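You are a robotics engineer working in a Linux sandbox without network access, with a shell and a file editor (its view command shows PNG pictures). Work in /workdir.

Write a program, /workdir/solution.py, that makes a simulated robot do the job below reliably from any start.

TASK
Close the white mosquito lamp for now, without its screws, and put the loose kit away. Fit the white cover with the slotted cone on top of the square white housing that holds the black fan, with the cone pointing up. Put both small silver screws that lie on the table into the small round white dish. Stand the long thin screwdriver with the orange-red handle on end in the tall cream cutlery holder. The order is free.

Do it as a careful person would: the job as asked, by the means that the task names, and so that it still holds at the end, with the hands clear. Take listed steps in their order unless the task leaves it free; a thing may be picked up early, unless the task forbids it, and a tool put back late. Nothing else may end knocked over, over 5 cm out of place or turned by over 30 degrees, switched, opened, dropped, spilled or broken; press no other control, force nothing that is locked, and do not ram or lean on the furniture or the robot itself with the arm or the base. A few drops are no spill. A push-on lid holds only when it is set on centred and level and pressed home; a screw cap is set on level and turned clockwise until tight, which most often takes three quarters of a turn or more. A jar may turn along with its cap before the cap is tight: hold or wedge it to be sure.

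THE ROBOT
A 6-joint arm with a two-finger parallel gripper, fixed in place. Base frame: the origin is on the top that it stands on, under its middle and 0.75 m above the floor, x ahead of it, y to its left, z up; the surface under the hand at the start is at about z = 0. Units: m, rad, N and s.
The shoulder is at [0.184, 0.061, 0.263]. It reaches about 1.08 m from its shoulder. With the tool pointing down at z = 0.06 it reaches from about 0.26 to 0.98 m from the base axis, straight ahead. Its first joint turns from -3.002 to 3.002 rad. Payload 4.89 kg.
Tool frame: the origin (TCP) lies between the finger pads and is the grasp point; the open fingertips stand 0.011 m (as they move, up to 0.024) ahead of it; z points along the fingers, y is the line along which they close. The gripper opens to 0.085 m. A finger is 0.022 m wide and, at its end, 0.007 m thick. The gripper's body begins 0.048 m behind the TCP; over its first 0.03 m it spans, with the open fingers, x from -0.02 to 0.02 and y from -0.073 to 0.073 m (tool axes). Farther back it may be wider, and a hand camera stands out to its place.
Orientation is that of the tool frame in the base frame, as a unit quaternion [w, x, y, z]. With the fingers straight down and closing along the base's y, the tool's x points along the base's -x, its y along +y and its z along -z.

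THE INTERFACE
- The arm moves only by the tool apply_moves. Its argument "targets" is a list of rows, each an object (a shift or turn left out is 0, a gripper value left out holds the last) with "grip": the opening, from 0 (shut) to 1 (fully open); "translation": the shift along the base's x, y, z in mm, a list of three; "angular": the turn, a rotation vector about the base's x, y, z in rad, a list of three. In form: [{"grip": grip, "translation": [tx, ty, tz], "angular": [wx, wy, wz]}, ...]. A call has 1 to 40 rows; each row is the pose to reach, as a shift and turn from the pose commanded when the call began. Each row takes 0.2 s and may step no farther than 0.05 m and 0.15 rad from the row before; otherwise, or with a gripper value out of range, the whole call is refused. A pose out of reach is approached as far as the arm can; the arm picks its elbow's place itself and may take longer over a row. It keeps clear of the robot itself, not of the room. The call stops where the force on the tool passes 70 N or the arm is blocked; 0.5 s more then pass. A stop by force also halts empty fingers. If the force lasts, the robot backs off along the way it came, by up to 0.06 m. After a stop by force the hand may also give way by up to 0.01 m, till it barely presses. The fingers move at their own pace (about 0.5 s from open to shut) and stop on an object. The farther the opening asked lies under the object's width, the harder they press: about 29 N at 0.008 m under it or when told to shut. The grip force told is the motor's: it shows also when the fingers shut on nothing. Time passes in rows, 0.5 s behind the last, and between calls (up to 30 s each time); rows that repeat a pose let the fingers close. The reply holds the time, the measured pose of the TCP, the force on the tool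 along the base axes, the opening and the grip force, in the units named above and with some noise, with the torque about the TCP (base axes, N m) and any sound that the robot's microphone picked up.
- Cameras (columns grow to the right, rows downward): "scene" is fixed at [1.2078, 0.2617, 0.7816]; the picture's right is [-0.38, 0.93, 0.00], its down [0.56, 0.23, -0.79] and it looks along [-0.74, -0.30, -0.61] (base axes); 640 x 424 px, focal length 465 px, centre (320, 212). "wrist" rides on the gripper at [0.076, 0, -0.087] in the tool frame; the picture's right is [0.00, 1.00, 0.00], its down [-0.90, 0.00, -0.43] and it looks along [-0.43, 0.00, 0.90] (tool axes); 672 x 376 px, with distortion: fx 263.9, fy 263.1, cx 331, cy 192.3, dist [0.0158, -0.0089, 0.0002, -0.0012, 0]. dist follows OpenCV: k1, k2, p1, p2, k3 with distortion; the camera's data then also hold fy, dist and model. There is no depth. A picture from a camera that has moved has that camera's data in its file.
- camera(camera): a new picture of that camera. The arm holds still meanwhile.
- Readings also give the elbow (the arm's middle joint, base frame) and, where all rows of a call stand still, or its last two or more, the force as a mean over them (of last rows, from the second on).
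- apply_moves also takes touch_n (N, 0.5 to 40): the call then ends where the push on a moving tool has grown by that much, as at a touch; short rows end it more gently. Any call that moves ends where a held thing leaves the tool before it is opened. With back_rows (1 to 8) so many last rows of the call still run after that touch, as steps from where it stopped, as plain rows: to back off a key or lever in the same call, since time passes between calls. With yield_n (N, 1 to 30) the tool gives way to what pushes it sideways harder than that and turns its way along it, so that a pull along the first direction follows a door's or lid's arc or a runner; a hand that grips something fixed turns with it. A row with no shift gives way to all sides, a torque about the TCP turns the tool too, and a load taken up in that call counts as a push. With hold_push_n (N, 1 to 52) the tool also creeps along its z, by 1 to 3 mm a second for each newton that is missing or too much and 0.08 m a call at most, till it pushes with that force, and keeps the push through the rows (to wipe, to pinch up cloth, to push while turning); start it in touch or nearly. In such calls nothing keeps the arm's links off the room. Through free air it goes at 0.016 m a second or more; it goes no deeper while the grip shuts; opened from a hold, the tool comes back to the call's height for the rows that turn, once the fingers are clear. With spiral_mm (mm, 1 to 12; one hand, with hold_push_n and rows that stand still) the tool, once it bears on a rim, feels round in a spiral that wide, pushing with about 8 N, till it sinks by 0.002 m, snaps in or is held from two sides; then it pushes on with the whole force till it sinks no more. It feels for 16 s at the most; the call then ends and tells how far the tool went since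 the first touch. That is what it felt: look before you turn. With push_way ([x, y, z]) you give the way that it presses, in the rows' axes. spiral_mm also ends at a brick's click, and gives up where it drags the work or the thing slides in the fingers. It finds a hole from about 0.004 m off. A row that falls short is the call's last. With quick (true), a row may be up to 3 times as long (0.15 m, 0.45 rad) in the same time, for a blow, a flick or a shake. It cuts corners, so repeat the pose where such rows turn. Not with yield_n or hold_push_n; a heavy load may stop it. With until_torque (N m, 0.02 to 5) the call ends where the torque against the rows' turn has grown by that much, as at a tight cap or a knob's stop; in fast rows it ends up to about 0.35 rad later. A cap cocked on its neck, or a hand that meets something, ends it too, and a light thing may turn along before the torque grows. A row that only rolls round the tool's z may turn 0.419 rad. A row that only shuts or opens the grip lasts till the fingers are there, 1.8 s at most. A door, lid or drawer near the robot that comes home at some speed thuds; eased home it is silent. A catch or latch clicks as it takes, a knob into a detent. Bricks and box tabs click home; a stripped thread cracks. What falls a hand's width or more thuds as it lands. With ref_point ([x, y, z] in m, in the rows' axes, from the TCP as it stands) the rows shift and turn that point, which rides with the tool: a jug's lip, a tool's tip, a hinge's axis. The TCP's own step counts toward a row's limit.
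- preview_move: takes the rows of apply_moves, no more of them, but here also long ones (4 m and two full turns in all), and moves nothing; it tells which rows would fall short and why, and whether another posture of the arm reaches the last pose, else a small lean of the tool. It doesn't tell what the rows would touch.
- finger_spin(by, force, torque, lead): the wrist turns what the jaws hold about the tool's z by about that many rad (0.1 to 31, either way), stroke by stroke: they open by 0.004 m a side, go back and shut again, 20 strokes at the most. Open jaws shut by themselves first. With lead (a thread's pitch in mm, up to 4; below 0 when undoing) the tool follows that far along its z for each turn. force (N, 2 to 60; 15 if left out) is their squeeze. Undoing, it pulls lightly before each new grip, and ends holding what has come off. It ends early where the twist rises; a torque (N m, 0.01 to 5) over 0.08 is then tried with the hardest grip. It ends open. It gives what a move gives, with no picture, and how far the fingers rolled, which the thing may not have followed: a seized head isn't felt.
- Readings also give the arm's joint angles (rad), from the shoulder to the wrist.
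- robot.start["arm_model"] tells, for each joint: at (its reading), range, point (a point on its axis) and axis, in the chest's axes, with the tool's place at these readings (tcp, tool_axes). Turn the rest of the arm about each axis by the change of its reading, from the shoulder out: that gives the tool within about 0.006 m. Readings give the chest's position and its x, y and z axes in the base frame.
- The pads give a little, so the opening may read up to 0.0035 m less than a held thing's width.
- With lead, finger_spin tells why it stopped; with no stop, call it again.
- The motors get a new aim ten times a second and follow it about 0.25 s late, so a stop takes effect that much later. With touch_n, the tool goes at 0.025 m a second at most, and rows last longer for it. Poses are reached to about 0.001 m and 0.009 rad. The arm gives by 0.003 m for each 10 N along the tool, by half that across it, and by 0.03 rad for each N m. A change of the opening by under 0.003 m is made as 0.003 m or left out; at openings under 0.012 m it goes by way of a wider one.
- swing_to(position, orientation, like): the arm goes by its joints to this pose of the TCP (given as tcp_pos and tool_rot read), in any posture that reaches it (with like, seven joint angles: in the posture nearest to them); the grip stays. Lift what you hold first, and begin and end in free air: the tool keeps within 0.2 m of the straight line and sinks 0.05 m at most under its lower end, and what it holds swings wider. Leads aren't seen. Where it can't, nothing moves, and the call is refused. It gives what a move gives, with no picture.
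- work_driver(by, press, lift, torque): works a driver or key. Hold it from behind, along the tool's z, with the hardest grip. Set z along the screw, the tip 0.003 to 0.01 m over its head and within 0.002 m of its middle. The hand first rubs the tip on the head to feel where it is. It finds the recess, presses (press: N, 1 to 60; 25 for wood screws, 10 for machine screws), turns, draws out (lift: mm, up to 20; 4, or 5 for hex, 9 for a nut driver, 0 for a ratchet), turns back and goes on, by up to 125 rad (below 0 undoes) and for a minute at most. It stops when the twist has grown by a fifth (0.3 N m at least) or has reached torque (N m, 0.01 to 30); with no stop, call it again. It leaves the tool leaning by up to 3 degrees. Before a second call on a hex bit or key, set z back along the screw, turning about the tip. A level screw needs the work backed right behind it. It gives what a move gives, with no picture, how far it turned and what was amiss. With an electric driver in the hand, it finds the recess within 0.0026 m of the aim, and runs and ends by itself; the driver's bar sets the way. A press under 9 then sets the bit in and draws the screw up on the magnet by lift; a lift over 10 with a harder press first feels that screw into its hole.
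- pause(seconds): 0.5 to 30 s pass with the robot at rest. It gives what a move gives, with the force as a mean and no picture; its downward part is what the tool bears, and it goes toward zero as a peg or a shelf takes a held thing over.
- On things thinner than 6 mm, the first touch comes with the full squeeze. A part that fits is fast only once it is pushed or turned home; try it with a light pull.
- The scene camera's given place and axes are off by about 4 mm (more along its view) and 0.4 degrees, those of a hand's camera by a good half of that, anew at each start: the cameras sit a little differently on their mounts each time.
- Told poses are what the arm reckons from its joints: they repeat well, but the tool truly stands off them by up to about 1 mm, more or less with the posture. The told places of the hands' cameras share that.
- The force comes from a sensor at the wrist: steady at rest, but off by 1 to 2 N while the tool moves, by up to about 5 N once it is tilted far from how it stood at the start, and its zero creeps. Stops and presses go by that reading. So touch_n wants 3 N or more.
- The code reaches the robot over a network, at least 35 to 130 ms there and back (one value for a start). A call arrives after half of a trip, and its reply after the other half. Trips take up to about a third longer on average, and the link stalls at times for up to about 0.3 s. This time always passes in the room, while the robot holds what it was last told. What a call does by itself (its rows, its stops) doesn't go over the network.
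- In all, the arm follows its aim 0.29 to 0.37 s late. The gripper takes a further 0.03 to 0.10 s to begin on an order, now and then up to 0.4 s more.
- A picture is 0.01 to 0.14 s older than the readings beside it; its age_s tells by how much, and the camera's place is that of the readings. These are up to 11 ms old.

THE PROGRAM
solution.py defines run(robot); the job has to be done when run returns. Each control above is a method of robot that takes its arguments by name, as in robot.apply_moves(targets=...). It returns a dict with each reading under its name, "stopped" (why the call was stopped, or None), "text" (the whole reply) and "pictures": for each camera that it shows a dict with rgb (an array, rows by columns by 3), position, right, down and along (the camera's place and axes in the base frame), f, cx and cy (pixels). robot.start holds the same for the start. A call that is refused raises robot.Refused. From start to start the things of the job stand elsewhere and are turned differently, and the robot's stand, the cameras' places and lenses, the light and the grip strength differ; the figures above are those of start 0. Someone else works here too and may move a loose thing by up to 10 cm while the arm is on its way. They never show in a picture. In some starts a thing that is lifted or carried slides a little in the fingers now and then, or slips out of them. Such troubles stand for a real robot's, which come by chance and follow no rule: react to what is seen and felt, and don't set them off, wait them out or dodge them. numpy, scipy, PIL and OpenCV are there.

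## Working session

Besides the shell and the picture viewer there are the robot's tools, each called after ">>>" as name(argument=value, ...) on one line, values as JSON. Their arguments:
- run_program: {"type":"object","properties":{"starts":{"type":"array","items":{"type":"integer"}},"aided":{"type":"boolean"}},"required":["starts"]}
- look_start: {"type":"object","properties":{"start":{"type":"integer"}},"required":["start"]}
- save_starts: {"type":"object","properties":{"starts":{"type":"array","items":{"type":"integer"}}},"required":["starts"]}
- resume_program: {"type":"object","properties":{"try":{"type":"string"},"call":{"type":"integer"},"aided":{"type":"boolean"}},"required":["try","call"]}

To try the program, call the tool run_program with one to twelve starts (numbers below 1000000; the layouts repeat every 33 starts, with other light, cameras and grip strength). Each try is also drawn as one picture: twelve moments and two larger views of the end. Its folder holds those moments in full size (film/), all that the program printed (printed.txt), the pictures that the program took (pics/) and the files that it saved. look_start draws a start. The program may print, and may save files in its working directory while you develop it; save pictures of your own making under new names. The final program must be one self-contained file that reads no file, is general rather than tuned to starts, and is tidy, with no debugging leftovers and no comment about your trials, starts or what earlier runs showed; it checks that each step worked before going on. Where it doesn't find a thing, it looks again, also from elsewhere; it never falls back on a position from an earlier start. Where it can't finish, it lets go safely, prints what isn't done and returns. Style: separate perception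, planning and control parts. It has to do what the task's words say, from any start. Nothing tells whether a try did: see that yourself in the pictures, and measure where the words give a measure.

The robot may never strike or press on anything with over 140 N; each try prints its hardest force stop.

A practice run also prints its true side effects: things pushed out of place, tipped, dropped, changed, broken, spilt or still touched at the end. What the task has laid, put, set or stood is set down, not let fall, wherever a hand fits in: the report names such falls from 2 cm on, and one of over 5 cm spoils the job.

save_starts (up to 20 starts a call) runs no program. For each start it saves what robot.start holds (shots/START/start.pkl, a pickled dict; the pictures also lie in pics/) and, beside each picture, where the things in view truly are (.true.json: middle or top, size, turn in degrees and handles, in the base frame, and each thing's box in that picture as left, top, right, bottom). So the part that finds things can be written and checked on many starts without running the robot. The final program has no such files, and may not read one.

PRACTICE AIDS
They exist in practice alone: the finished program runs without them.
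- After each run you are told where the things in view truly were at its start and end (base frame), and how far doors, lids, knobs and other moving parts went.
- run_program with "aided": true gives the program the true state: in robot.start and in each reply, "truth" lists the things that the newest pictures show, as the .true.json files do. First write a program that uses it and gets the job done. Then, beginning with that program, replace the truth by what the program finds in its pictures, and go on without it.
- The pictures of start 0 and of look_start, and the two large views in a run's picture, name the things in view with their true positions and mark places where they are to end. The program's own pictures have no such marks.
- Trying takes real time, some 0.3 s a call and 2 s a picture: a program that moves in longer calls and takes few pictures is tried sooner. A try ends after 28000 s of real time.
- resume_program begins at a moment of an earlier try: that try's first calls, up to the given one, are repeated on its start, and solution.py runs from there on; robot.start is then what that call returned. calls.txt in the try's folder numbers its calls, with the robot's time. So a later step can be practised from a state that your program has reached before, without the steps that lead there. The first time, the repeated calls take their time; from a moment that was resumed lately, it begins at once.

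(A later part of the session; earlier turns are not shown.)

```bash
cd /workdir && cat dev/p2.py dev/p3.py
```

```text
def shift_image(image, offset):
    """The image as it is read at this offset in cells; NaN where that lies outside."""
    matrix = np.array([[1, 0, -offset[1]], [0, 1, -offset[0]]], np.float32)
    return cv2.warpAffine(image, matrix, image.shape[::-1], borderValue=np.nan)


def mean_seen(layers, fill=0.0):
    """The mean over the first axis of all that isn't NaN."""
    layers = np.asarray(layers)
    count = np.isfinite(layers).sum(axis=0)
    return np.where(count > 0, np.nansum(layers, axis=0) / np.maximum(count, 1), fill).astype(np.float32)


def edge_strength(inside, on, outside, is_rim):
    """How well three readings across a line show a bright rim, or the edge of a bright plate."""
    return on - np.maximum(inside, outside) if is_rim else inside - outside


def propose_outlines(views, outline, grid, count=8):
    """Rough poses at which the views' edges follow the outline, best first."""
    plane = grid.points(outline.height)
    tops = [view.from_above(plane, np.log(view.blue + 20)) for view in views]
    ways, margin = 16, int(1.5 * max(outline.half) / grid.step)
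    evidence = []
    for way in range(ways):
        across = heading(way * 2 * np.pi / ways) * 0.003 / grid.step
        strength = [edge_strength(shift_image(top, -across), top, shift_image(top, across), outline.is_rim)
                    for top in tops]
        mean = mean_seen(np.clip(np.array(strength) / (0.1 if outline.is_rim else 0.4), 0, 1))
        evidence.append(np.pad(ndimage.maximum_filter(mean, 2), margin))

    points, normals = outline.points(48)
    yaws = outline.yaws
    scores = np.zeros((len(yaws), *grid.shape), np.float32)
    for score, yaw in zip(scores, yaws):
        cells = np.round(points @ turn(yaw).T / grid.step).astype(int) + margin
        angles = np.arctan2(normals[:, 1], normals[:, 0]) + yaw
        for (row, column, _), way in zip(cells, np.round(angles * ways / (2 * np.pi)).astype(int) % ways):
            score += evidence[way][row:row + grid.shape[0], column:column + grid.shape[1]]

    best = scores.max(axis=0)
    peaks = np.argwhere((best == ndimage.maximum_filter(best, margin)) & (best > 0.25 * len(points)))
    peaks = sorted(peaks, key=lambda cell: -best[tuple(cell)])[:count]
    return [Pose(grid.place(cell, outline.height), yaws[scores[:, cell[0], cell[1]].argmax()]) for cell in peaks]


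def trace_outline(view, outline, pose, reach):
    """Seek the edge across the outline. Gives the sights to it, and the share that is in view."""
    points, normals = outline.points(120)
    points, normals = pose.to_base(points), normals @ pose.axes.T
    step = view.pixel_size(pose.position) / 4
    gap = max(5, int(0.002 / step)) if outline.is_rim else 4
    offsets = np.arange(-int(reach / step) - gap - 1, int(reach / step) + gap + 2) * step
    profiles = view.sample(points[:, None] + normals[:, None] * offsets[:, None], view.blue)
    seen = np.isfinite(profiles).all(axis=1) & view.is_steep(points)
    points, normals, profiles = points[seen], normals[seen], profiles[seen]

    inside, on, outside = profiles[:, :-2 * gap], profiles[:, gap:-gap], profiles[:, 2 * gap:]
    strength = on - (inside + outside) / 2 if outline.is_rim else inside - outside
    rows, peak = np.arange(len(points)), strength[:, 1:-1].argmax(axis=1) + 1
    before, at, after = (strength[rows, peak + shift] for shift in (-1, 0, 1))
    contrast = edge_strength(inside, on, outside, outline.is_rim)[rows, peak] / (on[rows, peak] + 20)
    good = (contrast > (0.02 if outline.is_rim else 0.1)) & (at >= before) & (at >= after)
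    offset = offsets[peak + gap] + step * (after - before) / np.maximum(2 * (2 * at - before - after), 1e-6)
    return view.sights((points + normals * offset[:, None])[good]), seen.mean()


def outline_errors(view, sights, outline, pose):
    """How many pixels traced edge points lie off the outline."""
    return outline.distance(view.meet(sights, pose)) / view.pixel_size(pose.position)


@dataclass(frozen=True)
class Sighting:
    """A fitted pose, with the share of the outline in the best view and how much of that edges bear out."""
    pose: Pose
    view: View
    in_view: float
    support: float


# How far a fit may stray in x, y, z, yaw, pitch, roll and squeeze.
LEVEL = np.array([1.0, 1.0, 0.0, 1.0, 0.0, 0.0, 0.0])
IN_HAND = np.array([1.0, 1.0, 0.0, 1.0, 0.01, 0.01, 0.1])
PERCHED = np.array([1.0, 1.0, 0.005, 1.0, 0.05, 0.05, 0.0])


def fit_outline(views, outline, guess, freedom=LEVEL, reaches=(0.006, 0.003, 0.0015)):
    """Fit the outline to the views' edges, seeking them ever nearer to it."""
    free = freedom > 0

    def placed(change):
        values = np.r_[guess.vector, outline.squeeze]
        values[free] += change
        return replace(outline, squeeze=values[6]), Pose.from_vector(values[:6])

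    def errors(change):
        off = [outline_errors(view, sights, *placed(change)) for view, (sights, _) in zip(views, traces)]
        return np.concatenate(off + [change / freedom[free]])

    best = np.zeros(free.sum())
    for reach in reaches:
        traces = [trace_outline(view, *placed(best), max(reach, 1.5 * view.pixel_size(guess.position)))
                  for view in views]
        best = least_squares(errors, best, loss="cauchy", f_scale=0.7, x_scale="jac", max_nfev=20).x

    borne_out = [np.sum(np.abs(outline_errors(view, sights, *placed(best))) < 1.2) / 120
                 for view, (sights, _) in zip(views, traces)]
    index = int(np.argmax(borne_out))
    return Sighting(placed(best)[1], views[index], traces[index][1], borne_out[index] / max(traces[index][1], 1e-6))


def has_the_look(sighting, outline):
    """Whether the outline is white and its middle as light or dark as it should be."""
    view, (points, normals) = sighting.view, outline.points(48)
    edge = sighting.pose.to_base(points - normals * (0 if outline.is_rim else 0.003))[None]
    middle = sighting.pose.to_base(points * np.linspace(0.1, 0.5, 5)[:, None, None])
    inner = view.sample(middle, view.grey)
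    if np.isnan(inner).all():
        return False
    is_dark = np.nanmedian(inner) < 0.42 * np.nanmedian(view.sample(edge, view.grey))
    return is_dark == outline.dark_middle and np.nanmedian(view.sample(edge, view.paleness)) > 0.26


def find_outlines(views, outline, grid, freedom=LEVEL):
    """The poses on the grid at which a thing seems to be, likeliest first."""
    for guess in propose_outlines(views, outline, grid):
        joint = fit_outline(views, outline, guess, freedom)
        single = fit_outline([joint.view], outline, joint.pose, freedom)
        if single.in_view > 0.6 and single.support > 0.74 and has_the_look(single, outline):
            yield joint.pose


def track_outline(view, outline, pose, freedom=LEVEL, in_view=0.45, support=0.68):
    """The thing's exact pose if it still is within a few millimetres of this one, else None."""
    sighting = fit_outline([view], outline, pose, freedom)
    return sighting.pose if sighting.support > support and sighting.in_view > in_view else None


def track_held_cover(view, held, opening):
    """The cover's exact pose in the hand if it still is near this one, else None."""
    squeezed = replace(COVER, squeeze=max(1 - opening / KNOB_WIDTH, 0), squeeze_yaw=np.pi / 2 - held.yaw)
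    cover = track_outline(view, squeezed, view.tool.compose(held), IN_HAND, in_view=0.3)
    return None if cover is None else view.tool.relate(cover)


def calibrate_mount(views, found):
    """Correct the camera's mount so that all views agree on where the found outlines are."""
    mount, outlines = views[0].mount, list(found)
    spread = np.array([0.002] * 3 + [0.004] * 3)

    def apply(values):
        mount[:] = values[:6]
        return {outline: replace(found[outline].shifted([x, y, 0]), yaw=found[outline].yaw + yaw)
                for outline, (x, y, yaw) in zip(outlines, values[6:].reshape(-1, 3))}

    def errors(values):
        poses = apply(values)
        off = [outline_errors(view, sights, outline, poses[outline]) for view, outline, sights in traces]
        return np.concatenate(off + [values[:6] / spread, values[6:]])

    values = np.r_[mount, np.zeros(3 * len(outlines))]
    for reach in (0.006, 0.003, 0.002):
        poses = apply(values)
        traces = [(view, outline, trace_outline(view, outline, poses[outline], reach)[0])
                  for view in views for outline in outlines]
        values = least_squares(errors, values, loss="cauchy", f_scale=0.7, x_scale="jac", max_nfev=20).x
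    return apply(values)


def disc(diameter, step):
    size = int(diameter / step) // 2 * 2 + 1
    return cv2.getStructuringElement(cv2.MORPH_ELLIPSE, (size, size))


def wood_level(view, cue):
    """A cue's usual value on the table, whose wood makes up most of what is strongly coloured."""
    wood = (view.paleness < 0.23) & (view.grey > 50)
    return float(np.median(cue[wood] if wood.any() else cue))


def thin_marks(views, plane):
    """How much paler than the wood around them thin things are; NaN where no wood is seen around."""
    step, layers = np.linalg.norm(plane[1, 0] - plane[0, 0]), []
    wood = np.median([wood_level(view, view.paleness) for view in views])
    for view in views:
        pale = view.from_above(plane, view.paleness)
        filled = cv2.GaussianBlur(np.nan_to_num(pale, nan=0.33), (0, 0), 0.0006 / step)
        ground = cv2.morphologyEx(filled, cv2.MORPH_OPEN, disc(0.0111, step))
        is_grey = view.sample(plane, view.redness) < wood_level(view, view.redness) + 0.015
        layers.append(np.where(np.isfinite(pale) & (ground < wood + 0.075), (filled - ground) * is_grey, np.nan))
    return mean_seen(layers, fill=np.nan)


def find_screws(views, grid):
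    """Poses of the screws that lie on the wood, clearest first. A pose's x runs from tip to head."""
    plane = grid.points(0.002)
    marks = thin_marks(views, plane)
    blocked, marks = np.isnan(marks), np.nan_to_num(marks)
    labels, _ = ndimage.label(marks > 0.03)
    found = []
    for label, box in enumerate(ndimage.find_objects(labels), 1):
        box = tuple(slice(max(side.start - int(0.008 / grid.step), 0), side.stop + int(0.008 / grid.step)) for side in box)
        blob, strength = labels[box] == label, marks[box]
        peak = strength[blob].max()
        body = blob & (strength > 0.35 * peak)
        if peak < 0.05 or not 3e-5 < body.sum() * grid.step ** 2 < 2.4e-4:
            continue
        points, weights = plane[box][body], strength[body]
        centre = np.average(points, axis=0, weights=weights)
        along, across = np.linalg.svd((points - centre) * np.sqrt(weights)[:, None], full_matrices=False)[2][:2]
        run, breadth = (points - centre) @ along, np.ptp((points - centre) @ across)
        ring = (cv2.dilate(blob.astype(np.uint8), disc(0.012, grid.step)) > 0) & ~blob
        if 0.7 < np.ptp(run) / SCREW_LENGTH < 1.25 and breadth < 0.009 and blocked[box][ring].mean() < 0.2:
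            along *= -np.sign(run.min() + run.max()) or 1
            found.append((peak, Pose(centre, np.arctan2(along[1], along[0]))))
    return [pose for _, pose in sorted(found, key=lambda item: -item[0])]


def line_means(image, length, step, angles):
    """For each angle, the image's mean along a line of this length through every cell."""
    half = int(length / 2 / step)
    means = []
    for angle in angles:
        kernel = np.zeros((2 * half + 1, 2 * half + 1), np.float32)
        cells = np.round(np.arange(-half, half + 1)[:, None] * heading(angle)[:2]).astype(int) + half
        kernel[cells[:, 0], cells[:, 1]] = 1
        means.append(cv2.filter2D(image, -1, kernel / kernel.sum(), borderType=cv2.BORDER_CONSTANT))
    return np.array(means)


def sample_strip(views, cue, grid, pose, height):
    """The views' mean of a cue on a grid that is given in the axes of a level pose."""
    plane = pose.at_height(0).to_base(grid.points(height))
    return mean_seen([view.from_above(plane, getattr(view, cue)) for view in views], fill=np.nan)


def follow_shaft(views, line):
    """Centre a rough line on the thin grey mark that it follows. Gives the line and the mark's length."""
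    strip = Grid((-0.15, -0.02), (0.15, 0.02), 0.001)
    plane = line.to_base(strip.points(0.005))
    core = np.nan_to_num(thin_marks(views, plane))[:, 15:26]
    ridge = ndimage.median_filter(core.max(axis=1), 5)
    runs, _ = ndimage.label(ndimage.binary_closing(ridge > 0.45 * np.median(ridge[120:180]), np.ones(5)))
    rows = np.flatnonzero((runs == runs[150]) & (runs > 0))
    if len(rows) < 20:
        return line, 0.0
    weights = core[rows] ** 2 + 1e-9
    sideways = (weights @ np.arange(-5, 6)) / weights.sum(axis=1) * strip.step
    run = strip.low[0] + rows * strip.step
    slope, offset = np.polyfit(run - run.mean(), sideways, 1, w=np.sqrt(weights.sum(axis=1)))
    return Pose(line.to_base([run.mean(), offset, 0]), line.yaw + slope), np.ptp(run)


def match_handle(views, joint):
    """Seek the orange-red handle ahead of a shaft's end. Gives how well it shows, and the handle's end."""
    strip = Grid((-0.05, -0.02), (0.08, 0.02), 0.001)
    redness = sample_strip(views, "redness", strip, joint, 0.011)
    wood = np.median([wood_level(view, view.redness) for view in views])
    middle, handle = mean_seen(redness[:, 19:22].T, fill=wood), round(DRIVER_HANDLE / strip.step)
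    start = max(range(25, 75), key=lambda row: middle[row:row + handle].mean() - middle[row - 25:row].mean())
    across = mean_seen(redness[start + 15:start + handle], fill=wood)
    score = across[15:26].mean() - max(wood, across[:5].mean(), across[-5:].mean())
    score *= np.isfinite(redness[start:start + handle, 20]).mean() > 0.6
    return score, joint.shifted(heading(joint.yaw) * (strip.low[0] + start * strip.step + DRIVER_HANDLE))


def find_driver(views, grid):
    """The end of the handle of the screwdriver that lies on the table, x away from the tip; or None."""
    marks = np.clip(np.nan_to_num(thin_marks(views, grid.points(0.005))) / 0.08, 0, 1)
    angles = np.radians(np.arange(0, 180, 3))
    scores = line_means(marks, 0.09, grid.step, angles)
    best = scores.max(axis=0)
    peaks = np.argwhere((best == ndimage.maximum_filter(best, int(0.03 / grid.step))) & (best > 0.7))
    found = [(0.025, None)]
    for row, column in peaks[np.argsort(-best[tuple(peaks.T)])][:30]:
        line, length = follow_shaft(views, Pose(grid.place((row, column), 0), angles[scores[:, row, column].argmax()]))
        if 0.08 < length < 0.16:
            found += [match_handle(views, Pose(line.position + heading(yaw) * length / 2, yaw))
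                      for yaw in (line.yaw, line.yaw + np.pi)]
    return max(found, key=lambda item: item[0])[1]


def track_driver(view, end):
    """The screwdriver's pose if it still lies about here, else None."""
    line, length = follow_shaft([view], end.shifted(-heading(end.yaw) * (DRIVER_HANDLE + 0.04)))
    score, seen = match_handle([view], line.shifted(heading(line.yaw) * length / 2))
    return seen if length > 0.05 and score > 0.025 else None


def screws_in_dish(view, dish):
    """The poses of the screws that show as bright or dark strokes on the dish's floor."""
    grid = Grid.around(dish.position, 0.05, 0.0005)
    plane = grid.points(0.006)
    grey = view.sample(plane, view.grey)
    floor = np.isfinite(grey) & (np.linalg.norm((plane - dish.position)[..., :2], axis=-1) < 0.029)
    if not floor.any():
        return []
    grey = cv2.GaussianBlur(np.nan_to_num(grey, nan=np.median(grey[floor])), (0, 0), 1.0)
    contrast = grey / cv2.medianBlur(np.clip(grey, 1, 255).astype(np.uint8), 21) - 1
    by_shadow = ndimage.binary_dilation(floor & (contrast < -0.035), disc(0.006, grid.step))
    marks = np.minimum(np.abs(contrast), 0.1).astype(np.float32) * (floor & by_shadow)
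    marks = cv2.morphologyEx(marks, cv2.MORPH_CLOSE, disc(0.003, grid.step))
    angles, screws = np.radians(np.arange(0, 180, 10)), []
    while True:
        scores = line_means(marks, 0.8 * SCREW_LENGTH, grid.step, angles)
        if scores.max() < 0.065:
            return screws
        angle, row, column = np.unravel_index(scores.argmax(), scores.shape)
        screws.append(Pose(grid.place((row, column), 0), angles[angle]))
        local = np.abs(screws[-1].to_local(plane))
        marks[(local[..., 0] < 0.75 * SCREW_LENGTH) & (local[..., 1] < 0.008)] = 0


def handle_shows_in(view, holder):
    """Whether a solid patch of orange or red shows through the holder's mouth."""
    grid = Grid.around(holder.position, 0.06, 0.001)
    plane = grid.points(holder.position[2])
    coloured = (view.sample(plane, view.redness) > 0.08) & (HOLDER.distance(holder.to_local(plane)) < -0.002)
    return ndimage.binary_opening(coloured, disc(0.007, grid.step)).sum() * grid.step ** 2 > 6e-5


def stray_lead(view, housing):
    """Where the fan's red lead lies over the housing's rim, in the housing's axes; or None."""
    plane = Grid.around(np.zeros(3), 0.07, 0.0005).points(0.004)
    over_rim = np.abs(HOUSING.distance(plane) - 0.004) < 0.008
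    red = over_rim & (view.sample(housing.to_base(plane), view.redness) > wood_level(view, view.redness) + 0.042)
    return np.median(plane[red], axis=0) if red.sum() > 20 else None


def align_with_holes(views, pose, outline):
    """Give a square's pose the quarter turn that puts its screw holes, or their posts, on its x = y diagonal."""
    def contrast(yaw):
        ring = np.array([heading(angle) for angle in np.arange(12) * np.pi / 6])
        spots = np.array([[side, side, 0] for side in (-HOLE_OFFSET, HOLE_OFFSET)])
        points = spots[:, None, None] + ring * np.array([0.0006, 0.0034])[:, None, None]
        points = replace(pose, yaw=yaw).to_base(points).reshape(4, -1, 3)
        levels = np.array([view.from_above(points, view.grey).mean(axis=1).reshape(2, 2) for view in views])
        middle, around = levels[..., 0].ravel(), levels[..., 1].ravel()
        return mean_seen((around - middle) / 255 + (around / 255 if outline.is_rim else 0))

    return replace(pose, yaw=max((pose.yaw, pose.yaw + np.pi / 2), key=contrast))


def bare_wood(views):
    """For each view, an image that is 1 where it shows the bare table."""
    pale, red, grey = (np.median([wood_level(view, getattr(view, cue)) for view in views])
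                       for cue in ("paleness", "redness", "grey"))
    masks = [(np.abs(view.paleness - pale) < 0.04) & (np.abs(view.redness - red) < 0.05) & (view.grey > 0.5 * grey)
             for view in views]
    return [cv2.erode(cv2.medianBlur(mask.astype(np.uint8), 3), np.ones((3, 3))).astype(np.float32) for mask in masks]


def find_table(views, grid):
    """Which cells lie on the table."""
    wood = mean_seen([view.sample(grid.points(0.0), mask) for view, mask in zip(views, bare_wood(views))])
    cells = np.argwhere(ndimage.binary_opening(wood > 0.45, np.ones((5, 5))))
    table = np.zeros(grid.shape, np.uint8)
    if len(cells):
        cv2.fillConvexPoly(table, cv2.convexHull(cells[:, ::-1].astype(np.int32)), 1)
    return table > 0


def carve_heights(views, grid, bounds):
    """Lower the bounds on how high things stand on each cell.

    Wherever a view sees bare wood, the whole line of sight is free. Things may bulge a little.
    """
    masks, heights, standing = bare_wood(views), np.zeros(grid.shape), bounds > 0
    for layer in range(1, round(bounds.max() / grid.step) + 1):
        z = layer * grid.step
        if layer % 5 == 0:
            standing = ndimage.binary_dilation(standing)
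        standing &= bounds > z - grid.step / 2
        for view, mask in zip(views, masks):
            standing &= ~(view.sample(grid.points(z), mask) > 0.5)
        heights[standing] = z
    return heights
```

```bash
cd /workdir && cat dev/p4.py
```

```text
# ----------------------------------------------------------------------------------------------
# Planning
# ----------------------------------------------------------------------------------------------

CLUTTER_CEILING = 0.25
WANTED_CLEARANCE = 0.03
NO_LOAD = np.zeros((0, 4))


def place_balls(vectors, balls):
    """The balls' middles in the base frame, for each of the tool's pose vectors."""
    axes = Rotation.from_euler("ZYX", vectors[:, 3:]).as_matrix()
    return np.einsum("pij,bj->pbi", axes, balls[:, :3]) + vectors[:, None, :3]


def interpolate(waypoints, step, angle_step):
    """Pose vectors along straight legs, without the first waypoint."""
    legs = []
    for start, end in zip(waypoints, waypoints[1:]):
        change = np.asarray(end) - start
        count = max(np.linalg.norm(change[:3]) / step, np.linalg.norm(change[3:]) / angle_step, 1)
        legs.append(np.linspace(start, end, int(np.ceil(count)) + 1)[1:])
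    return legs


class Room:
    """What the arm has to mind: the table, the clutter on it, the job's things and its own reach."""

    def __init__(self, shoulder, grid, views, things):
        self.shoulder, self.grid, self.things = shoulder, grid, things
        self.table_margin = ndimage.distance_transform_edt(find_table(views, grid)) * grid.step
        self.heights = carve_heights(views, grid, CLUTTER_CEILING * (self.table_margin > 2 * grid.step))
        self.distances = None

    def update(self, views, driver=None):
        """Take from the clutter what the job's things account for, and what these views show to be free."""
        plane = self.grid.points(0.0)
        for outline, pose in self.things.items():
            self.heights[outline.distance(pose.to_local(plane)) < outline.blur] = 0
        if driver is not None:
            local = driver.to_local(plane)
            self.heights[(np.abs(local[..., 0] + DRIVER_HANDLE / 2) < 0.04) & (np.abs(local[..., 1]) < 0.016)] = 0
        self.heights = carve_heights(views, self.grid, self.heights)
        is_free = np.arange(0, CLUTTER_CEILING + 2 * WANTED_CLEARANCE, self.grid.step) >= self.obstacles()[..., None]
        self.distances = (ndimage.distance_transform_edt(is_free) - 0.5) * self.grid.step

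    def obstacles(self):
        """The clutter's heights without cords, and without the small blind spots at the table's edge."""
        patches, _ = ndimage.label(self.heights > CLUTTER_CEILING - self.grid.step)
        is_blind = (patches > 0) & (np.bincount(patches.ravel())[patches] * self.grid.step ** 2 < 0.003)
        heights = np.where(is_blind, 0.01, self.heights)
        return heights * ((heights > 0.022) | (ndimage.grey_opening(heights, (3, 3)) > 0.006))

    def could_hold(self, outline, pose):
        """Whether a thing could stand here: on the table, not amid clutter and not inside another thing."""
        points, normals = outline.points(32)
        ring = pose.to_base(points + normals * (outline.blur + 0.005))
        is_taken = any(other is not outline and other.distance(place.to_local(pose.position)) < 0.02
                       for other, place in self.things.items())
        return (self.look_up(self.table_margin, ring).any() and np.mean(self.look_up(self.heights, ring) > 0.03) < 0.45
                and not (is_taken and pose.position[2] < outline.height + 0.01))

    def look_up(self, field, points):
        cells = (points - np.r_[self.grid.low, 0]) / self.grid.step
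        return ndimage.map_coordinates(field, np.moveaxis(cells, -1, 0)[:field.ndim], order=1, mode="nearest")

    def free_around(self, points, ignore=()):
        """The distance from points to the nearest thing on the table."""
        free = self.look_up(self.distances, points)
        for outline, pose in self.things.items():
            if outline not in ignore:
                local = pose.to_local(points)
                beyond = np.stack([outline.distance(local) - 0.002, local[..., 2] + outline.height - outline.top])
                free = np.minimum(free, np.linalg.norm(np.maximum(beyond, 0), axis=0) + np.minimum(beyond.max(axis=0), 0))
        return free

    def is_open_table(self, point):
        return self.look_up(self.table_margin, point[None])[0] > 0 and self.free_around(point[None])[0] > 0.003

    def clearance(self, vectors, balls, ignore=()):
        return (self.free_around(place_balls(vectors, balls), ignore) - balls[:, 3]).min(axis=1)

    def can_reach(self, vectors):
        """Whether the arm reaches the poses with some stretch and some roll of the wrist to spare."""
        back = Rotation.from_euler("ZYX", vectors[:, 3:]).apply(UP)
        wrist = vectors[:, :3] + WRIST_BACK * back - self.shoulder
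        radius = np.maximum(np.linalg.norm(wrist[:, :2], axis=1), WRIST_ASIDE)
        bearing = np.arctan2(wrist[:, 1], wrist[:, 0]) - np.arcsin(WRIST_ASIDE / radius)
        left = np.c_[-np.sin(bearing), np.cos(bearing), np.zeros(len(bearing))]
        ahead = np.cross(left, back)
        ahead /= np.linalg.norm(ahead, axis=1, keepdims=True)
        stretch = np.linalg.norm(wrist - WRIST_ASIDE * left - WRIST_AHEAD * ahead, axis=1)
        return ((0.25 < stretch) & (stretch < 0.8) & (np.abs(vectors[:, 3]) < 3.0)
                & (np.abs(bearing - vectors[:, 3]) < 2.8))

    def crowding(self, pose, balls, ignore=()):
        """A cost for how close the hand comes to things at a pose; infinite where it can't be."""
        vectors = pose.vector[None]
        clearance = self.clearance(vectors, balls, ignore)[0]
        if clearance < -0.004 or not self.can_reach(vectors)[0]:
            return np.inf
        return 2 * (max(WANTED_CLEARANCE - clearance, 0) / WANTED_CLEARANCE) ** 2


def cheapest(options, what):
    """The best of (cost, choice) pairs."""
    cost, choice = min(options, key=lambda option: option[0], default=(np.inf, None))
    if not np.isfinite(cost):
        raise Lost(f"there is no room to {what}")
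    return choice


def route_options(start, goal):
    """Routes by way of two points: raised, set aside, and with the turn made early or late."""
    change = goal - start
    aside = heading(np.arctan2(change[1], change[0]) + np.pi / 2)[:2]
    for rise, offset, travel, turned in product(
            (0, 0.02, 0.05, 0.09, 0.14, 0.2, 0.3), (0, 0.03, -0.03, 0.06, -0.06, 0.1, -0.1),
            ((0, 1), (0.25, 0.75), (0, 0.5), (0.5, 1)), ((0, 1), (0, 0), (1, 1), (0.5, 1))):
        height = max(start[2], goal[2]) + rise
        if height < 0.5 or rise == 0:
            yield np.array([start] + [np.r_[start[:2] + far * change[:2] + offset * aside, height,
                                            start[3:] + share * change[3:]]
                                      for far, share in zip(travel, turned)] + [goal])


def plan_route(room, start, goals, opening, load=NO_LOAD):
    """The waypoints of a short, clear route to one of the goals. A load is kept low and over the table."""
    balls = np.vstack([hand_balls(opening), load])

    def rough_cost(route):
        legs = np.diff(route, axis=0)
        lengths = np.hypot(np.linalg.norm(legs[:, :3], axis=1), 0.06 * np.linalg.norm(legs[:, 3:], axis=1))
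        return lengths @ (1 + (8 if len(load) else 0) * (route[1:, 2] + route[:-1, 2]) / 2)

    def hazard(route):
        vectors = np.vstack(interpolate(route, 0.01, 0.08))
        clearance = room.clearance(vectors, balls)
        least = min(0.003, room.clearance(route[[0, -1]], balls).min() - 0.002)
        lowest = (place_balls(vectors, balls)[..., 2] - balls[:, 3]).min(axis=1)
        if clearance.min() < least or lowest.min() < 0.005 or not room.can_reach(vectors[len(vectors) // 10:]).all():
            return np.inf
        cost = 60 * np.sum(np.maximum(WANTED_CLEARANCE - clearance, 0) ** 2)
        if len(load):
            margin = room.look_up(room.table_margin, place_balls(vectors, load).mean(axis=1))
            cost += 6 * np.sum(np.maximum(0.08 - margin, 0) ** 2)
        return cost

    routes = [route for goal in goals if np.isfinite(room.crowding(goal, balls))
              for route in route_options(start.vector, goal.vector)]
    costs = [rough_cost(route) for route in routes]
    best = (np.inf, None)
    for index in np.argsort(costs, kind="stable"):
        if costs[index] >= best[0]:
            break
        best = min(best, (costs[index] + hazard(routes[index]), routes[index]), key=lambda option: option[0])
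    return cheapest([best], "move there")


def plan_viewpoint(room, target, height, yaw, balls):
    """A tool pose from which the camera looks steeply down on a point, clear of the fingers."""
    options = []
    for stretch, change in product((1, 1.25, 1.6, 2, 2.6), np.arange(-7, 8) * 0.4):
        facing = wrap(yaw + change)
        camera = target + (UP - 0.22 * heading(facing)) * height * stretch
        pose = Pose(camera - turn(facing) @ CAMERA_PLACE, facing)
        sight = room.free_around(np.linspace(target + 0.3 * (camera - target), camera, 12)).min()
        options.append((room.crowding(pose, balls) + 0.3 * abs(change) + 1.5 * (stretch - 1) + (sight < 0.005), pose))
    return cheapest(options, "look")


def survey_poses(shoulder, again):
    """Tool poses from which the camera sees all the table within reach, well above all on it."""
    bearings = np.linspace(-0.88, 0.88, 5) if again % 2 else np.linspace(-0.69, 0.69, 4)
    rows = [(0.42, 0.0, bearings), (0.6, 0.6, bearings[::-1])]
    return [Pose(shoulder * [1, 1, 0] + radius * heading(bearing) + (0.43 if again % 2 else 0.45) * UP
                 - turn(bearing, pitch) @ CAMERA_PLACE, bearing, pitch)
            for radius, pitch, row in rows for bearing in row]


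SCREW_OPENING = 0.017
DRIVER_OPENING = 0.03
COVER_OPENING = 0.054


def plan_screw_grasp(room, screw):
    """Fingertips on the table, either side of the screw; leaning or skewed only where room is short."""
    balls, options = hand_balls(SCREW_OPENING), []
    tips = np.array([0, 0, -fingertip_reach(SCREW_OPENING)])
    for flip, skew, roll in product((0, np.pi), (0, 0.2, -0.2, 0.4, -0.4), (0, 0.12, -0.12)):
        yaw = wrap(screw.yaw + flip + skew)
        pose = Pose(screw.at_height(0.016 * abs(roll)).position - turn(yaw, 0, roll) @ tips, yaw, 0, roll)
        options.append((room.crowding(pose, balls) + 0.1 * abs(yaw) + 4 * abs(skew) + 12 * abs(roll), pose))
    return cheapest(options, "grip the screw")


def screw_spots(dish, taken):
    """Tool poses that lay a held screw on the dish's floor, the fingers clear of the screws that are there."""
    floor = dish.at_height(DISH_FLOOR + fingertip_reach(0)).position
    spots = [Pose(floor + side * 0.01 * heading(yaw + np.pi / 2), yaw)
             for yaw, side in product(np.arange(-7, 8) * 0.39, (1, -1))]
    if not taken:
        return spots[::3]
    others = np.vstack([screw.to_base(np.outer(np.linspace(-0.5, 0.5, 7), [SCREW_LENGTH, 0, 0])) for screw in taken])
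    gaps = [(np.abs(spot.to_local(others)[:, :2]) - [0.012, 0.0145]).max(axis=1).min() for spot in spots]
    return [spots[index] for index in np.argsort(gaps)[-4:]]


def plan_driver_grasp(room, end):
    """A slanted grip on the handle's end, from which the hand can also stand the screwdriver up."""
    balls, options = hand_balls(DRIVER_OPENING), []
    for side, slant in product((1, -1), np.radians([40, 35, 30, 25])):
        yaw, pitch = wrap(end.yaw + (side < 0) * np.pi), side * slant
        corner = np.array([side * PAD_HALF_WIDTH, 0, -fingertip_reach(DRIVER_OPENING)])
        pose = Pose(end.to_base([-0.018, 0, 0]) - turn(yaw, pitch) @ corner, yaw, pitch)
        if room.can_reach(pose.shifted(0.06 * UP).vector[None])[0]:
            options.append((room.crowding(pose, balls) - slant + (side < 0), pose))
    return cheapest(options, "grip the screwdriver")


def driver_balls(held):
    """The balls of a screwdriver whose handle's end has this pose in the hand."""
    along = np.linspace(0.006, DRIVER_LENGTH - 0.003, 14)
    return np.c_[held.to_base(np.outer(-along, [1, 0, 0])), np.where(along < DRIVER_HANDLE, 0.009, 0.003)]


def plan_driver_stand(room, holder, held):
    """The tool pose that stands the screwdriver on the holder's floor, its handle leaning to a wall."""
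    lean, tip = np.radians(9), held.to_base([-DRIVER_LENGTH, 0, 0])
    axis = held.axes[:, 0]
    side, options = np.sign(axis[0]), []
    pitch = side * lean - np.arctan2(axis[0], axis[2])
    for yaw in wrap(holder.yaw + np.array([0, np.pi])):
        foot = holder.at_height(HOLDER_FLOOR).position + side * 0.006 * heading(yaw)
        pose = Pose(foot - turn(yaw, pitch) @ tip, yaw, pitch)
        if room.can_reach(pose.shifted(HOLDER.top * UP).vector[None])[0]:
            options.append((room.crowding(pose, hand_balls(DRIVER_OPENING), ignore=[HOLDER]), pose))
    return cheapest(options, "stand the screwdriver up")


def cover_balls(held):
    """The balls of a cover that has this pose in the hand."""
    points, normals = COVER.points(20)
    points = np.vstack([points - 0.004 * normals, points / 2]) - 0.004 * UP
    return np.c_[held.to_base(points), np.full(len(points), 0.004)]


def seat_pose(housing, held, near_yaw):
    """The tool pose that seats a held cover with its holes over the housing's posts."""
    yaw = housing.yaw + np.pi * np.round((near_yaw + held.yaw - housing.yaw) / np.pi)
    return Pose(housing.at_height(COVER_SEATED).position, yaw).compose(held.relate(Pose(np.zeros(3))))


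def poses_beside(seat):
    """Poses from which the camera sees the housing next to the held cover."""
    return [seat.shifted(0.03 * UP + side * 0.135 * heading(seat.yaw + np.pi / 2)) for side in (-1, 1)]


def plan_tuck(room, housing, lead):
    """Two poses between which the shut fingers, just over the rim, push a stray lead inside."""
    rim = min(HOUSING.points(72)[0], key=lambda point: np.linalg.norm(point - lead))
    outward, options = rim / np.linalg.norm(rim), []
    way = housing.yaw + np.arctan2(rim[1], rim[0])
    for side, skew in product((1, -1), (0, 0.3, -0.3)):
        ends = [Pose(housing.to_base(rim + out * outward + (0.002 + fingertip_reach(0)) * UP),
                     wrap(way + side * np.pi / 2 + skew)) for out in (0.028, -0.02)]
        crowding = sum(room.crowding(pose, hand_balls(0.0), ignore=[HOUSING]) for pose in ends)
        options.append((crowding + 0.1 * abs(ends[0].yaw) + 2 * abs(skew), ends))
    return cheapest(options, "tuck the lead in")


def plan_cover_grasp(room, cover, housing):
    """A grip on the knob from above, and the tool's yaw at which the cover is then to be seated."""
    knob = cover.to_base([0, 0, COVER.top - COVER.height + 0.0172])
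    balls, options = hand_balls(COVER_OPENING), []
    for yaw in np.arange(-14, 15) * 0.2:
        grasp = Pose(knob, yaw)
        held, cost = grasp.relate(cover), room.crowding(grasp, balls, ignore=[COVER])
        loaded = np.vstack([hand_balls(KNOB_WIDTH), cover_balls(held)])
        for seat in (seat_pose(housing, held, near) for near in (-np.pi / 2, np.pi / 2)):
            beside = min(room.crowding(pose, loaded, ignore=[COVER])
                         + 3 * np.linalg.norm(pose.position - knob)
                         + 15 * max(0.08 - room.look_up(room.table_margin, pose.position[None])[0], 0)
                         for pose in poses_beside(seat))
            options.append((cost + beside + room.crowding(seat, balls, ignore=[COVER, HOUSING])
                            + 0.1 * abs(yaw - seat.yaw) + 0.05 * abs(yaw), (grasp, seat.yaw)))
    return cheapest(options, "grip the cover")
```

```bash
cd /workdir && cat dev/p5.py
```

```text
# ----------------------------------------------------------------------------------------------
# Control
# ----------------------------------------------------------------------------------------------

class Arm:
    """Moves, grips and pictures, each checked against the readings."""

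    def __init__(self, robot):
        self.robot, self.reply = robot, robot.start
        self.mount = np.zeros(6)
        self.least_width = None
        self.heard = ""

    @property
    def pose(self):
        return Pose.of_tool(self.reply)

    @property
    def width(self):
        return self.reply["width"]

    @property
    def is_holding(self):
        return self.least_width is not None

    def note(self, reply):
        self.reply = reply
        self.heard += f" {reply.get('heard') or ''}"
        if self.is_holding and (self.width < self.least_width or "left the tool" in (reply["stopped"] or "")):
            self.least_width = None
            raise Lost("it slipped out of the fingers")

    def sounds(self):
        """What has been heard since this was last asked."""
        heard, self.heard = self.heard, ""
        return heard

    def call(self, rows, **options):
        """Run rows. Gives whether they were stopped."""
        try:
            reply = self.robot.apply_moves(targets=rows, **options)
        except self.robot.Refused as refusal:
            raise Trouble(f"a move was refused: {refusal}") from refusal
        self.note(reply)
        return bool(reply["stopped"])

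    def trace(self, vectors, **options):
        """Pass through pose vectors. Gives whether the move was stopped."""
        for first in range(0, len(vectors), 25):
            here, poses = self.pose, map(Pose.from_vector, vectors[first:first + 25])
            rows = [{"translation": ((pose.position - here.position) * 1000).tolist(),
                     "angular": Rotation.from_matrix(pose.axes @ here.axes.T).as_rotvec().tolist()} for pose in poses]
            if self.call(rows, **options):
                return True
        return False

    def follow(self, waypoints):
        """Move through free air, more gently with a load, easing into each corner."""
        corners = [self.pose.vector]
        for waypoint in waypoints:
            if np.abs(waypoint - corners[-1]).max() > 1e-6:
                corners.append(waypoint)
        legs = interpolate(corners, *((0.02, 0.08) if self.is_holding else (0.035, 0.11)))
        stopped = bool(legs) and self.trace(np.vstack([np.vstack([leg, leg[-1]]) for leg in legs]))
        if not stopped and 0.0015 < np.linalg.norm(self.pose.position - waypoints[-1][:3]) < 0.02:
            stopped = self.trace([waypoints[-1]] * 2)  # After a press, the aim lay beyond the hand.
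        error = self.pose.relate(Pose.from_vector(waypoints[-1])).vector
        if stopped or np.linalg.norm(error[:3]) > 0.005 or np.linalg.norm(error[3:]) > 0.04:
            raise Trouble("the arm did not get where it was sent")

    def move(self, pose):
        self.follow([pose.vector])

    def feel(self, goal, force, slow_over):
        """Move straight until something is touched, slowly over the last part. Gives whether it was."""
        start = self.pose.vector
        length = np.linalg.norm(goal.position - start[:3])
        brake = start + (goal.vector - start) * max(1 - slow_over / max(length, 1e-6), 0)
        vectors = np.vstack(interpolate([start, brake], 0.005, 0.02) + interpolate([brake, goal.vector], 0.0012, 0.02))
        return self.trace(vectors, touch_n=force)

    def touch_down(self, goal, tolerance, must_touch=True):
        """Go down onto a surface that is met at this pose; come back if it is met elsewhere."""
        start = self.pose
        touched = self.feel(goal.shifted(-tolerance * UP), 3.0, 2 * tolerance + 0.003)
        if self.pose.position[2] > goal.position[2] + tolerance or (must_touch and not touched):
            self.move(start)
            raise Trouble("something is in the way" if touched else "no surface was felt")

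    def feel_for_fit(self):
        """Press down while circling a little, until what is held sinks in."""
        self.call([{}] * 10, hold_push_n=14.0, spiral_mm=2.5)

    def set_opening(self, opening):
        self.call([{"grip": opening / MAX_OPENING}] * 3)

    def grasp(self, opening, least, most):
        """Shut the fingers and make sure that they hold something of the right width."""
        before = self.width
        self.set_opening(opening)
        if not least < self.width < most:
            self.set_opening(before)
            raise Trouble("the fingers did not close on it")
        self.least_width = least

    def release(self, opening):
        self.least_width = None
        self.set_opening(opening)

    def weight(self):
        """The downward pull on the hand at rest."""
        self.note(self.robot.pause(seconds=1.5))
        return -self.reply["mean force"][2]

    def look(self):
        self.note(self.robot.pause(seconds=0.5))
        return View(self.reply, self.robot.camera(camera="wrist")["pictures"]["wrist"], self.mount)


# ----------------------------------------------------------------------------------------------
# The job
# ----------------------------------------------------------------------------------------------

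ATTEMPTS = 7
HOVER = 0.03


class Job:
    def __init__(self, robot):
        self.arm = Arm(robot)
        self.shoulder = np.array(robot.start["chest position"]) + robot.start["arm_model"]["point"][0]
        self.room, self.surveys = None, 0
        self.things, self.driver = {}, None
        self.screw_places, self.screws_laid = [], 0
        self.load, self.taken_from = NO_LOAD, None

    # Getting about

    def go(self, goals, opening=None):
        """Travel to the best of these poses. The fingers narrow before the trip, or widen after it."""
        if opening is not None and opening < self.arm.width - 0.003:
            self.arm.set_opening(opening)
        self.arm.follow(plan_route(self.room, self.arm.pose, goals, self.arm.width, self.load)[1:])
        if opening is not None and opening > self.arm.width + 0.003:
            self.arm.set_opening(opening)

    def take(self, opening, least, most, load):
        """Grip what lies between the fingers and lift it a little."""
        self.arm.grasp(opening, least, most)
        self.load, self.taken_from = load, self.arm.pose
        self.arm.move(self.arm.pose.shifted(HOVER * UP))

    def let_go(self, opening, retreat):
        self.load = NO_LOAD
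        self.arm.release(opening)
        self.arm.move(self.arm.pose.shifted(retreat))

    def recover(self):
        """Put back whatever is held and bring the hand clear."""
        try:
            if self.arm.is_holding:
                self.go([self.taken_from.shifted(HOVER * UP)])
        except Trouble as trouble:
            print(f"  on the way back: {trouble}")
        try:
            if self.arm.is_holding:
                self.arm.feel(self.arm.pose.at_height(self.taken_from.position[2] - 0.005), 3.0, 0.02)
                self.let_go(self.arm.width + 0.012, HOVER * UP)
            elif self.arm.pose.position[2] < 0.1:
                self.arm.move(self.arm.pose.shifted(HOVER * UP))
        except Trouble as trouble:
            print(f"  while clearing the hand: {trouble}")
        if not self.arm.is_holding:
            self.load = NO_LOAD

    # Finding things

    def survey(self):
        """Look over the whole table from above, and note all that is found."""
        poses, views = survey_poses(self.shoulder, self.surveys), []
        if self.room is not None:
            self.go(poses[:1], MAX_OPENING)
        for pose in poses:
            self.arm.move(pose)
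            views.append(self.arm.look())
        self.surveys += 1

        def area(step):
            return Grid(self.shoulder + [0.15, -0.75, 0], self.shoulder + [0.85, 0.75, 0], step)

        self.room = Room(self.shoulder, area(0.005), views, self.things)
        found = [outline for outline in OUTLINES if self.find(outline, views, area(0.002))]
        self.driver = find_driver(views, area(0.002))
        self.room.update(views, self.driver)
        if found and not self.arm.mount.any():
            self.calibrate(views, HOUSING if HOUSING in found else found[0])
        self.note_screws(self.loose_screws(views, area(0.001)))

    def calibrate(self, views, outline):
        """Correct the camera's mount by the survey and by close views of one thing from several sides."""
        close = [self.look_at(self.things[outline].position, 0.17, yaw) for yaw in (-1.6, 0.3, 2.2)]
        self.things.update(calibrate_mount(views + close, self.things))
        if outline is HOUSING:
            self.things[HOUSING] = align_with_holes(close, self.things[HOUSING], HOUSING)

    def find(self, outline, views, grid):
        """Seek a thing in these views and note its pose. Gives whether it was found."""
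        poses = find_outlines(views, outline, grid)
        if outline is COVER and HOUSING in self.things:
            poses = chain(poses, find_outlines(views, replace(COVER, height=COVER_SEATED + 0.002),
                                               Grid.around(self.things[HOUSING].position, 0.08, 0.002), PERCHED))
        for pose in poses:
            if self.room.could_hold(outline, pose):
                self.things[outline] = align_with_holes(views, pose, outline) if outline in (COVER, HOUSING) else pose
                return True
        return False

    def loose_screws(self, views, grid):
        return [screw for screw in find_screws(views, grid) if self.room.is_open_table(screw.position)]

    def note_screws(self, screws):
        """Put the places of these screws ahead of the other places that are still to be searched."""
        places = [screw.position for screw in screws]
        self.screw_places = places + [other for other in self.screw_places
                                      if all(np.linalg.norm(other - place) > 0.015 for place in places)]

    def look_at(self, point, height, yaw):
        opening = self.arm.width if self.arm.is_holding else COVER_OPENING
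        balls = np.vstack([hand_balls(opening), self.load])
        self.go([plan_viewpoint(self.room, point, height, yaw, balls)], opening)
        return self.arm.look()

    def close_views(self, point, height, yaw=0.0):
        """Views of a place, each from another side and from higher up than the last."""
        for change, stretch in ((0, 1), (1.5, 1.25), (-1.5, 1.6)):
            yield self.look_at(point, height * stretch, wrap(yaw + change))

    def last_seen(self, outline):
        if outline not in self.things:
            raise Lost(f"the {outline.name} was not found")
        return self.things[outline]

    def views_of(self, outline, height, yaw=0.0):
        """Close views in which a thing was found near the place where it was last seen."""
        place, found = self.last_seen(outline).position, False
        for view in self.close_views(place, height, yaw):
            if self.find(outline, [view], Grid.around(place, 0.16, 0.002)):
                found = True
                yield view
        if not found:
            raise Lost(f"the {outline.name} was not found")

    def locate(self, outline, height, yaw=0.0):
        self.room.update([next(self.views_of(outline, height, yaw))])
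        return self.things[outline]

    # The screwdriver

    def stand_driver(self):
        self.last_seen(HOLDER)
        end = self.lying_driver()
        if end is not None:
            self.put_driver_in_holder(self.pick_driver(end))
        if not any(handle_shows_in(view, self.things[HOLDER]) for view in self.views_of(HOLDER, 0.19)):
            raise Lost("the screwdriver is not in the holder")

    def lying_driver(self):
        if self.driver is not None:
            middle = self.driver.to_base([-DRIVER_LENGTH / 2, 0, 0]) * [1, 1, 0]
            for view in self.close_views(middle, 0.24):
                end = find_driver([view], Grid.around(middle, 0.22, 0.002))
                if end is not None:
                    self.driver = end
                    return end
        return None

    def pick_driver(self, end):
        """Grip and lift the screwdriver. Gives the pose of its handle's end in the hand."""
        def check_place():
            seen = track_driver(self.arm.look(), end)
            if seen is None or (np.abs(end.to_local(seen.position)[:2]) > [0.007, 0.004]).any():
                raise Trouble("the screwdriver has moved")

        grasp = plan_driver_grasp(self.room, end)
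        self.go([grasp.shifted(HOVER * UP)], DRIVER_OPENING)
        check_place()
        self.arm.touch_down(grasp, 0.003, must_touch=False)
        self.arm.move(self.arm.pose.shifted(0.001 * UP))
        check_place()
        held = self.arm.pose.relate(replace(end.at_height(DRIVER_AXIS_HEIGHT), pitch=-DRIVER_DROOP))
        self.take(0.0, 0.012, 0.022, driver_balls(held))
        return held

    def put_driver_in_holder(self, held):
        for _ in range(3):
            holder = self.things[HOLDER]
            stand = plan_driver_stand(self.room, holder, held)
            self.go([stand.shifted((HOLDER.top + 0.015 - HOLDER_FLOOR) * UP)])
            self.arm.touch_down(stand.shifted((HOLDER.height + 0.012 - HOLDER_FLOOR) * UP), 0.002, must_touch=False)
            if track_outline(self.arm.look(), HOLDER, holder, in_view=0.2) is not None:
                self.arm.touch_down(stand, 0.014)
                self.let_go(DRIVER_OPENING, 0.05 * stand.axes[:, 2] + 0.02 * UP)
                self.driver = None
                return
            self.arm.move(self.arm.pose.shifted(0.04 * UP))
            self.locate(HOLDER, 0.24)
        raise Lost("the holder was not seen under the screwdriver")

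    # The screws

    def put_screws_away(self):
        for _ in range(SCREW_COUNT + 2):
            in_dish = self.look_in_dish()
            if min(len(in_dish), self.screws_laid) >= SCREW_COUNT:
                return
            screw = self.lying_screw()
            if screw is None and len(in_dish) >= SCREW_COUNT:
                return
            if screw is None:
                break
            self.carry_screw(screw, in_dish)
        raise Lost("a screw is missing from the dish")

    def look_in_dish(self):
        """The places of the screws in the dish. It looks again if it sees fewer than were laid there."""
        in_dish = []
        for view in self.views_of(DISH, 0.13, self.arm.pose.yaw):
            in_dish = max(in_dish, screws_in_dish(view, self.things[DISH]), key=len)
            if len(in_dish) >= min(self.screws_laid, SCREW_COUNT):
                break
        return in_dish

    def lying_screw(self):
        while self.screw_places:
            place = self.screw_places.pop(0)
            for view in self.close_views(place, 0.17):
                screws = self.loose_screws([view], Grid.around(place, 0.13, 0.0006))
                if screws:
                    self.note_screws(sorted(screws, key=lambda screw: np.linalg.norm(screw.position - place)))
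                    return min(screws, key=lambda screw: np.linalg.norm(screw.position - place))
        return None

    def carry_screw(self, screw, in_dish):
        grasp = plan_screw_grasp(self.room, screw)
        self.go([grasp.shifted(HOVER * UP)], SCREW_OPENING)
        self.arm.touch_down(grasp, 0.002)
        try:
            self.take(0.0, 0.0015, 0.008, np.array([[0, 0, 0.003 - fingertip_reach(0), 0.003]]))
            self.lay_screw_in_dish(in_dish)
        except Lost:
            if not self.arm.is_holding:
                self.screw_places[0] = self.arm.pose.at_height(0).position
            raise
        self.screw_places.pop(0)
        self.screws_laid += 1

    def lay_screw_in_dish(self, in_dish):
        for _ in range(3):
            dish = self.things[DISH]
            self.go([spot.shifted(0.04 * UP) for spot in screw_spots(dish, in_dish)])
            if track_outline(self.arm.look(), DISH, dish) is not None:
                self.arm.touch_down(self.arm.pose.shifted(-0.038 * UP), 0.006)
                self.arm.move(self.arm.pose.shifted(0.0008 * UP))
                self.let_go(0.013, 0.04 * UP)
                return
            in_dish = self.look_in_dish()
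        raise Lost("the dish was not seen under the screw")

    # The cover

    def close_lamp(self):
        if self.last_seen(COVER).position[2] < HOUSING.height / 2:
            self.tuck_lead()
        housing, cover = self.last_seen(HOUSING), self.locate(COVER, 0.2)
        grasp, seat_yaw = plan_cover_grasp(self.room, cover, housing)
        self.seat_cover(self.pick_cover(cover, grasp), seat_yaw)
        offset = self.things[HOUSING].relate(self.locate(COVER, 0.17, seat_yaw)).position
        if "pop" in self.arm.sounds() or np.linalg.norm(offset[:2]) > 0.005 or offset[2] > COVER.height:
            raise Trouble("the cover did not stay on the housing")

    def tuck_lead(self):
        """Push the fan's lead in from the rim with a fingertip, so that the cover won't pinch it."""
        for _ in range(3):
            view, housing = next(self.views_of(HOUSING, 0.17)), self.things[HOUSING]
            lead = stray_lead(view, housing)
            if lead is None:
                return
            start, end = plan_tuck(self.room, housing, lead)
            self.go([start.shifted(HOVER * UP)], 0.0)
            if track_outline(self.arm.look(), HOUSING, housing) is not None:
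                self.arm.touch_down(start.shifted(0.002 * UP), 0.002, must_touch=False)
                self.arm.feel(end, 3.0, 0.0)
                self.arm.move(self.arm.pose.shifted(HOVER * UP))

    def pick_cover(self, cover, grasp):
        """Grip and lift the cover by its knob. Gives its pose in the hand."""
        def check_place():
            seen = track_outline(self.arm.look(), COVER, cover, support=0.5)
            if seen is None or np.linalg.norm(seen.position - cover.position) > 0.003:
                raise Trouble("the cover has moved")

        self.go([grasp.shifted(HOVER * UP)], COVER_OPENING)
        check_place()
        self.arm.touch_down(grasp.shifted(0.002 * UP), 0.002, must_touch=False)
        check_place()
        held = self.arm.pose.relate(cover)
        self.take(0.026, 0.028, 0.036, cover_balls(held))
        return held

    def look_at_held_cover(self, held):
        """A view with the cover left out, and the cover's present pose in the hand."""
        view = self.arm.look()
        held = track_held_cover(view, held, self.arm.width)
        if held is None:
            raise Lost("the cover is not seen in the hand")
        view.blank(view.tool.compose(held).to_base(COVER.points(24)[0]))
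        return view, held

    def seat_cover(self, held, yaw):
        del self.things[COVER]
        for _ in range(4):
            self.go(poses_beside(seat_pose(self.things[HOUSING], held, yaw)))
            view, held = self.look_at_held_cover(held)
            if not self.find(HOUSING, [view], Grid.around(self.things[HOUSING].position, 0.12, 0.002)):
                self.locate(HOUSING, 0.25, yaw)
                continue
            self.go([seat_pose(self.things[HOUSING], held, yaw).shifted(HOVER * UP)])
            _, held = self.look_at_held_cover(held)
            seat = seat_pose(self.things[HOUSING], held, yaw)
            if self.press_home(seat):
                self.things[COVER] = seat.compose(held)
                self.let_go(COVER_OPENING, HOVER * UP)
                return
            self.arm.move(self.arm.pose.shifted(HOVER * UP))
        raise Lost("the cover does not snap on")

    def press_home(self, seat):
        """Press the held cover on and try it with a light pull. Gives whether it holds."""
        self.arm.move(seat.shifted(0.018 * UP))
        hanging = self.arm.weight()
        self.arm.sounds()
        self.arm.feel(seat.shifted(-0.01 * UP), 12.0, 0.02)
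        if "snap" not in self.arm.sounds():
            self.arm.feel_for_fit()
        self.arm.move(self.arm.pose.shifted(0.005 * UP))
        if self.arm.weight() < hanging + 0.8:
            return False
        self.arm.feel(self.arm.pose.shifted(-0.01 * UP), 6.0, 0.02)
        return True

    # The whole

    def attempt(self, step):
        """Try a step until it checks out, surveying anew when something is lost. Gives the last trouble, or None."""
        last = None
        for _ in range(ATTEMPTS):
            try:
                if self.room is None or isinstance(last, Lost):
                    self.survey()
                step()
                return None
            except Trouble as trouble:
                last = trouble
                print(f"  {trouble}")
                self.recover()
        return last

    def withdraw(self):
        try:
            self.arm.move(self.arm.pose.at_height(max(self.arm.pose.position[2], CLUTTER_CEILING + 0.05)))
        except Trouble as trouble:
            print(f"The hand could not withdraw: {trouble}")


def run(robot):
    job = Job(robot)
    for name, step in (("stand the screwdriver in the cutlery holder", job.stand_driver),
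                       ("put both screws into the dish", job.put_screws_away),
                       ("fit the cover on the housing", job.close_lamp)):
        trouble = job.attempt(step)
        print(f"Done: {name}" if trouble is None else f"NOT done: {name} ({trouble})")
    job.withdraw()
```

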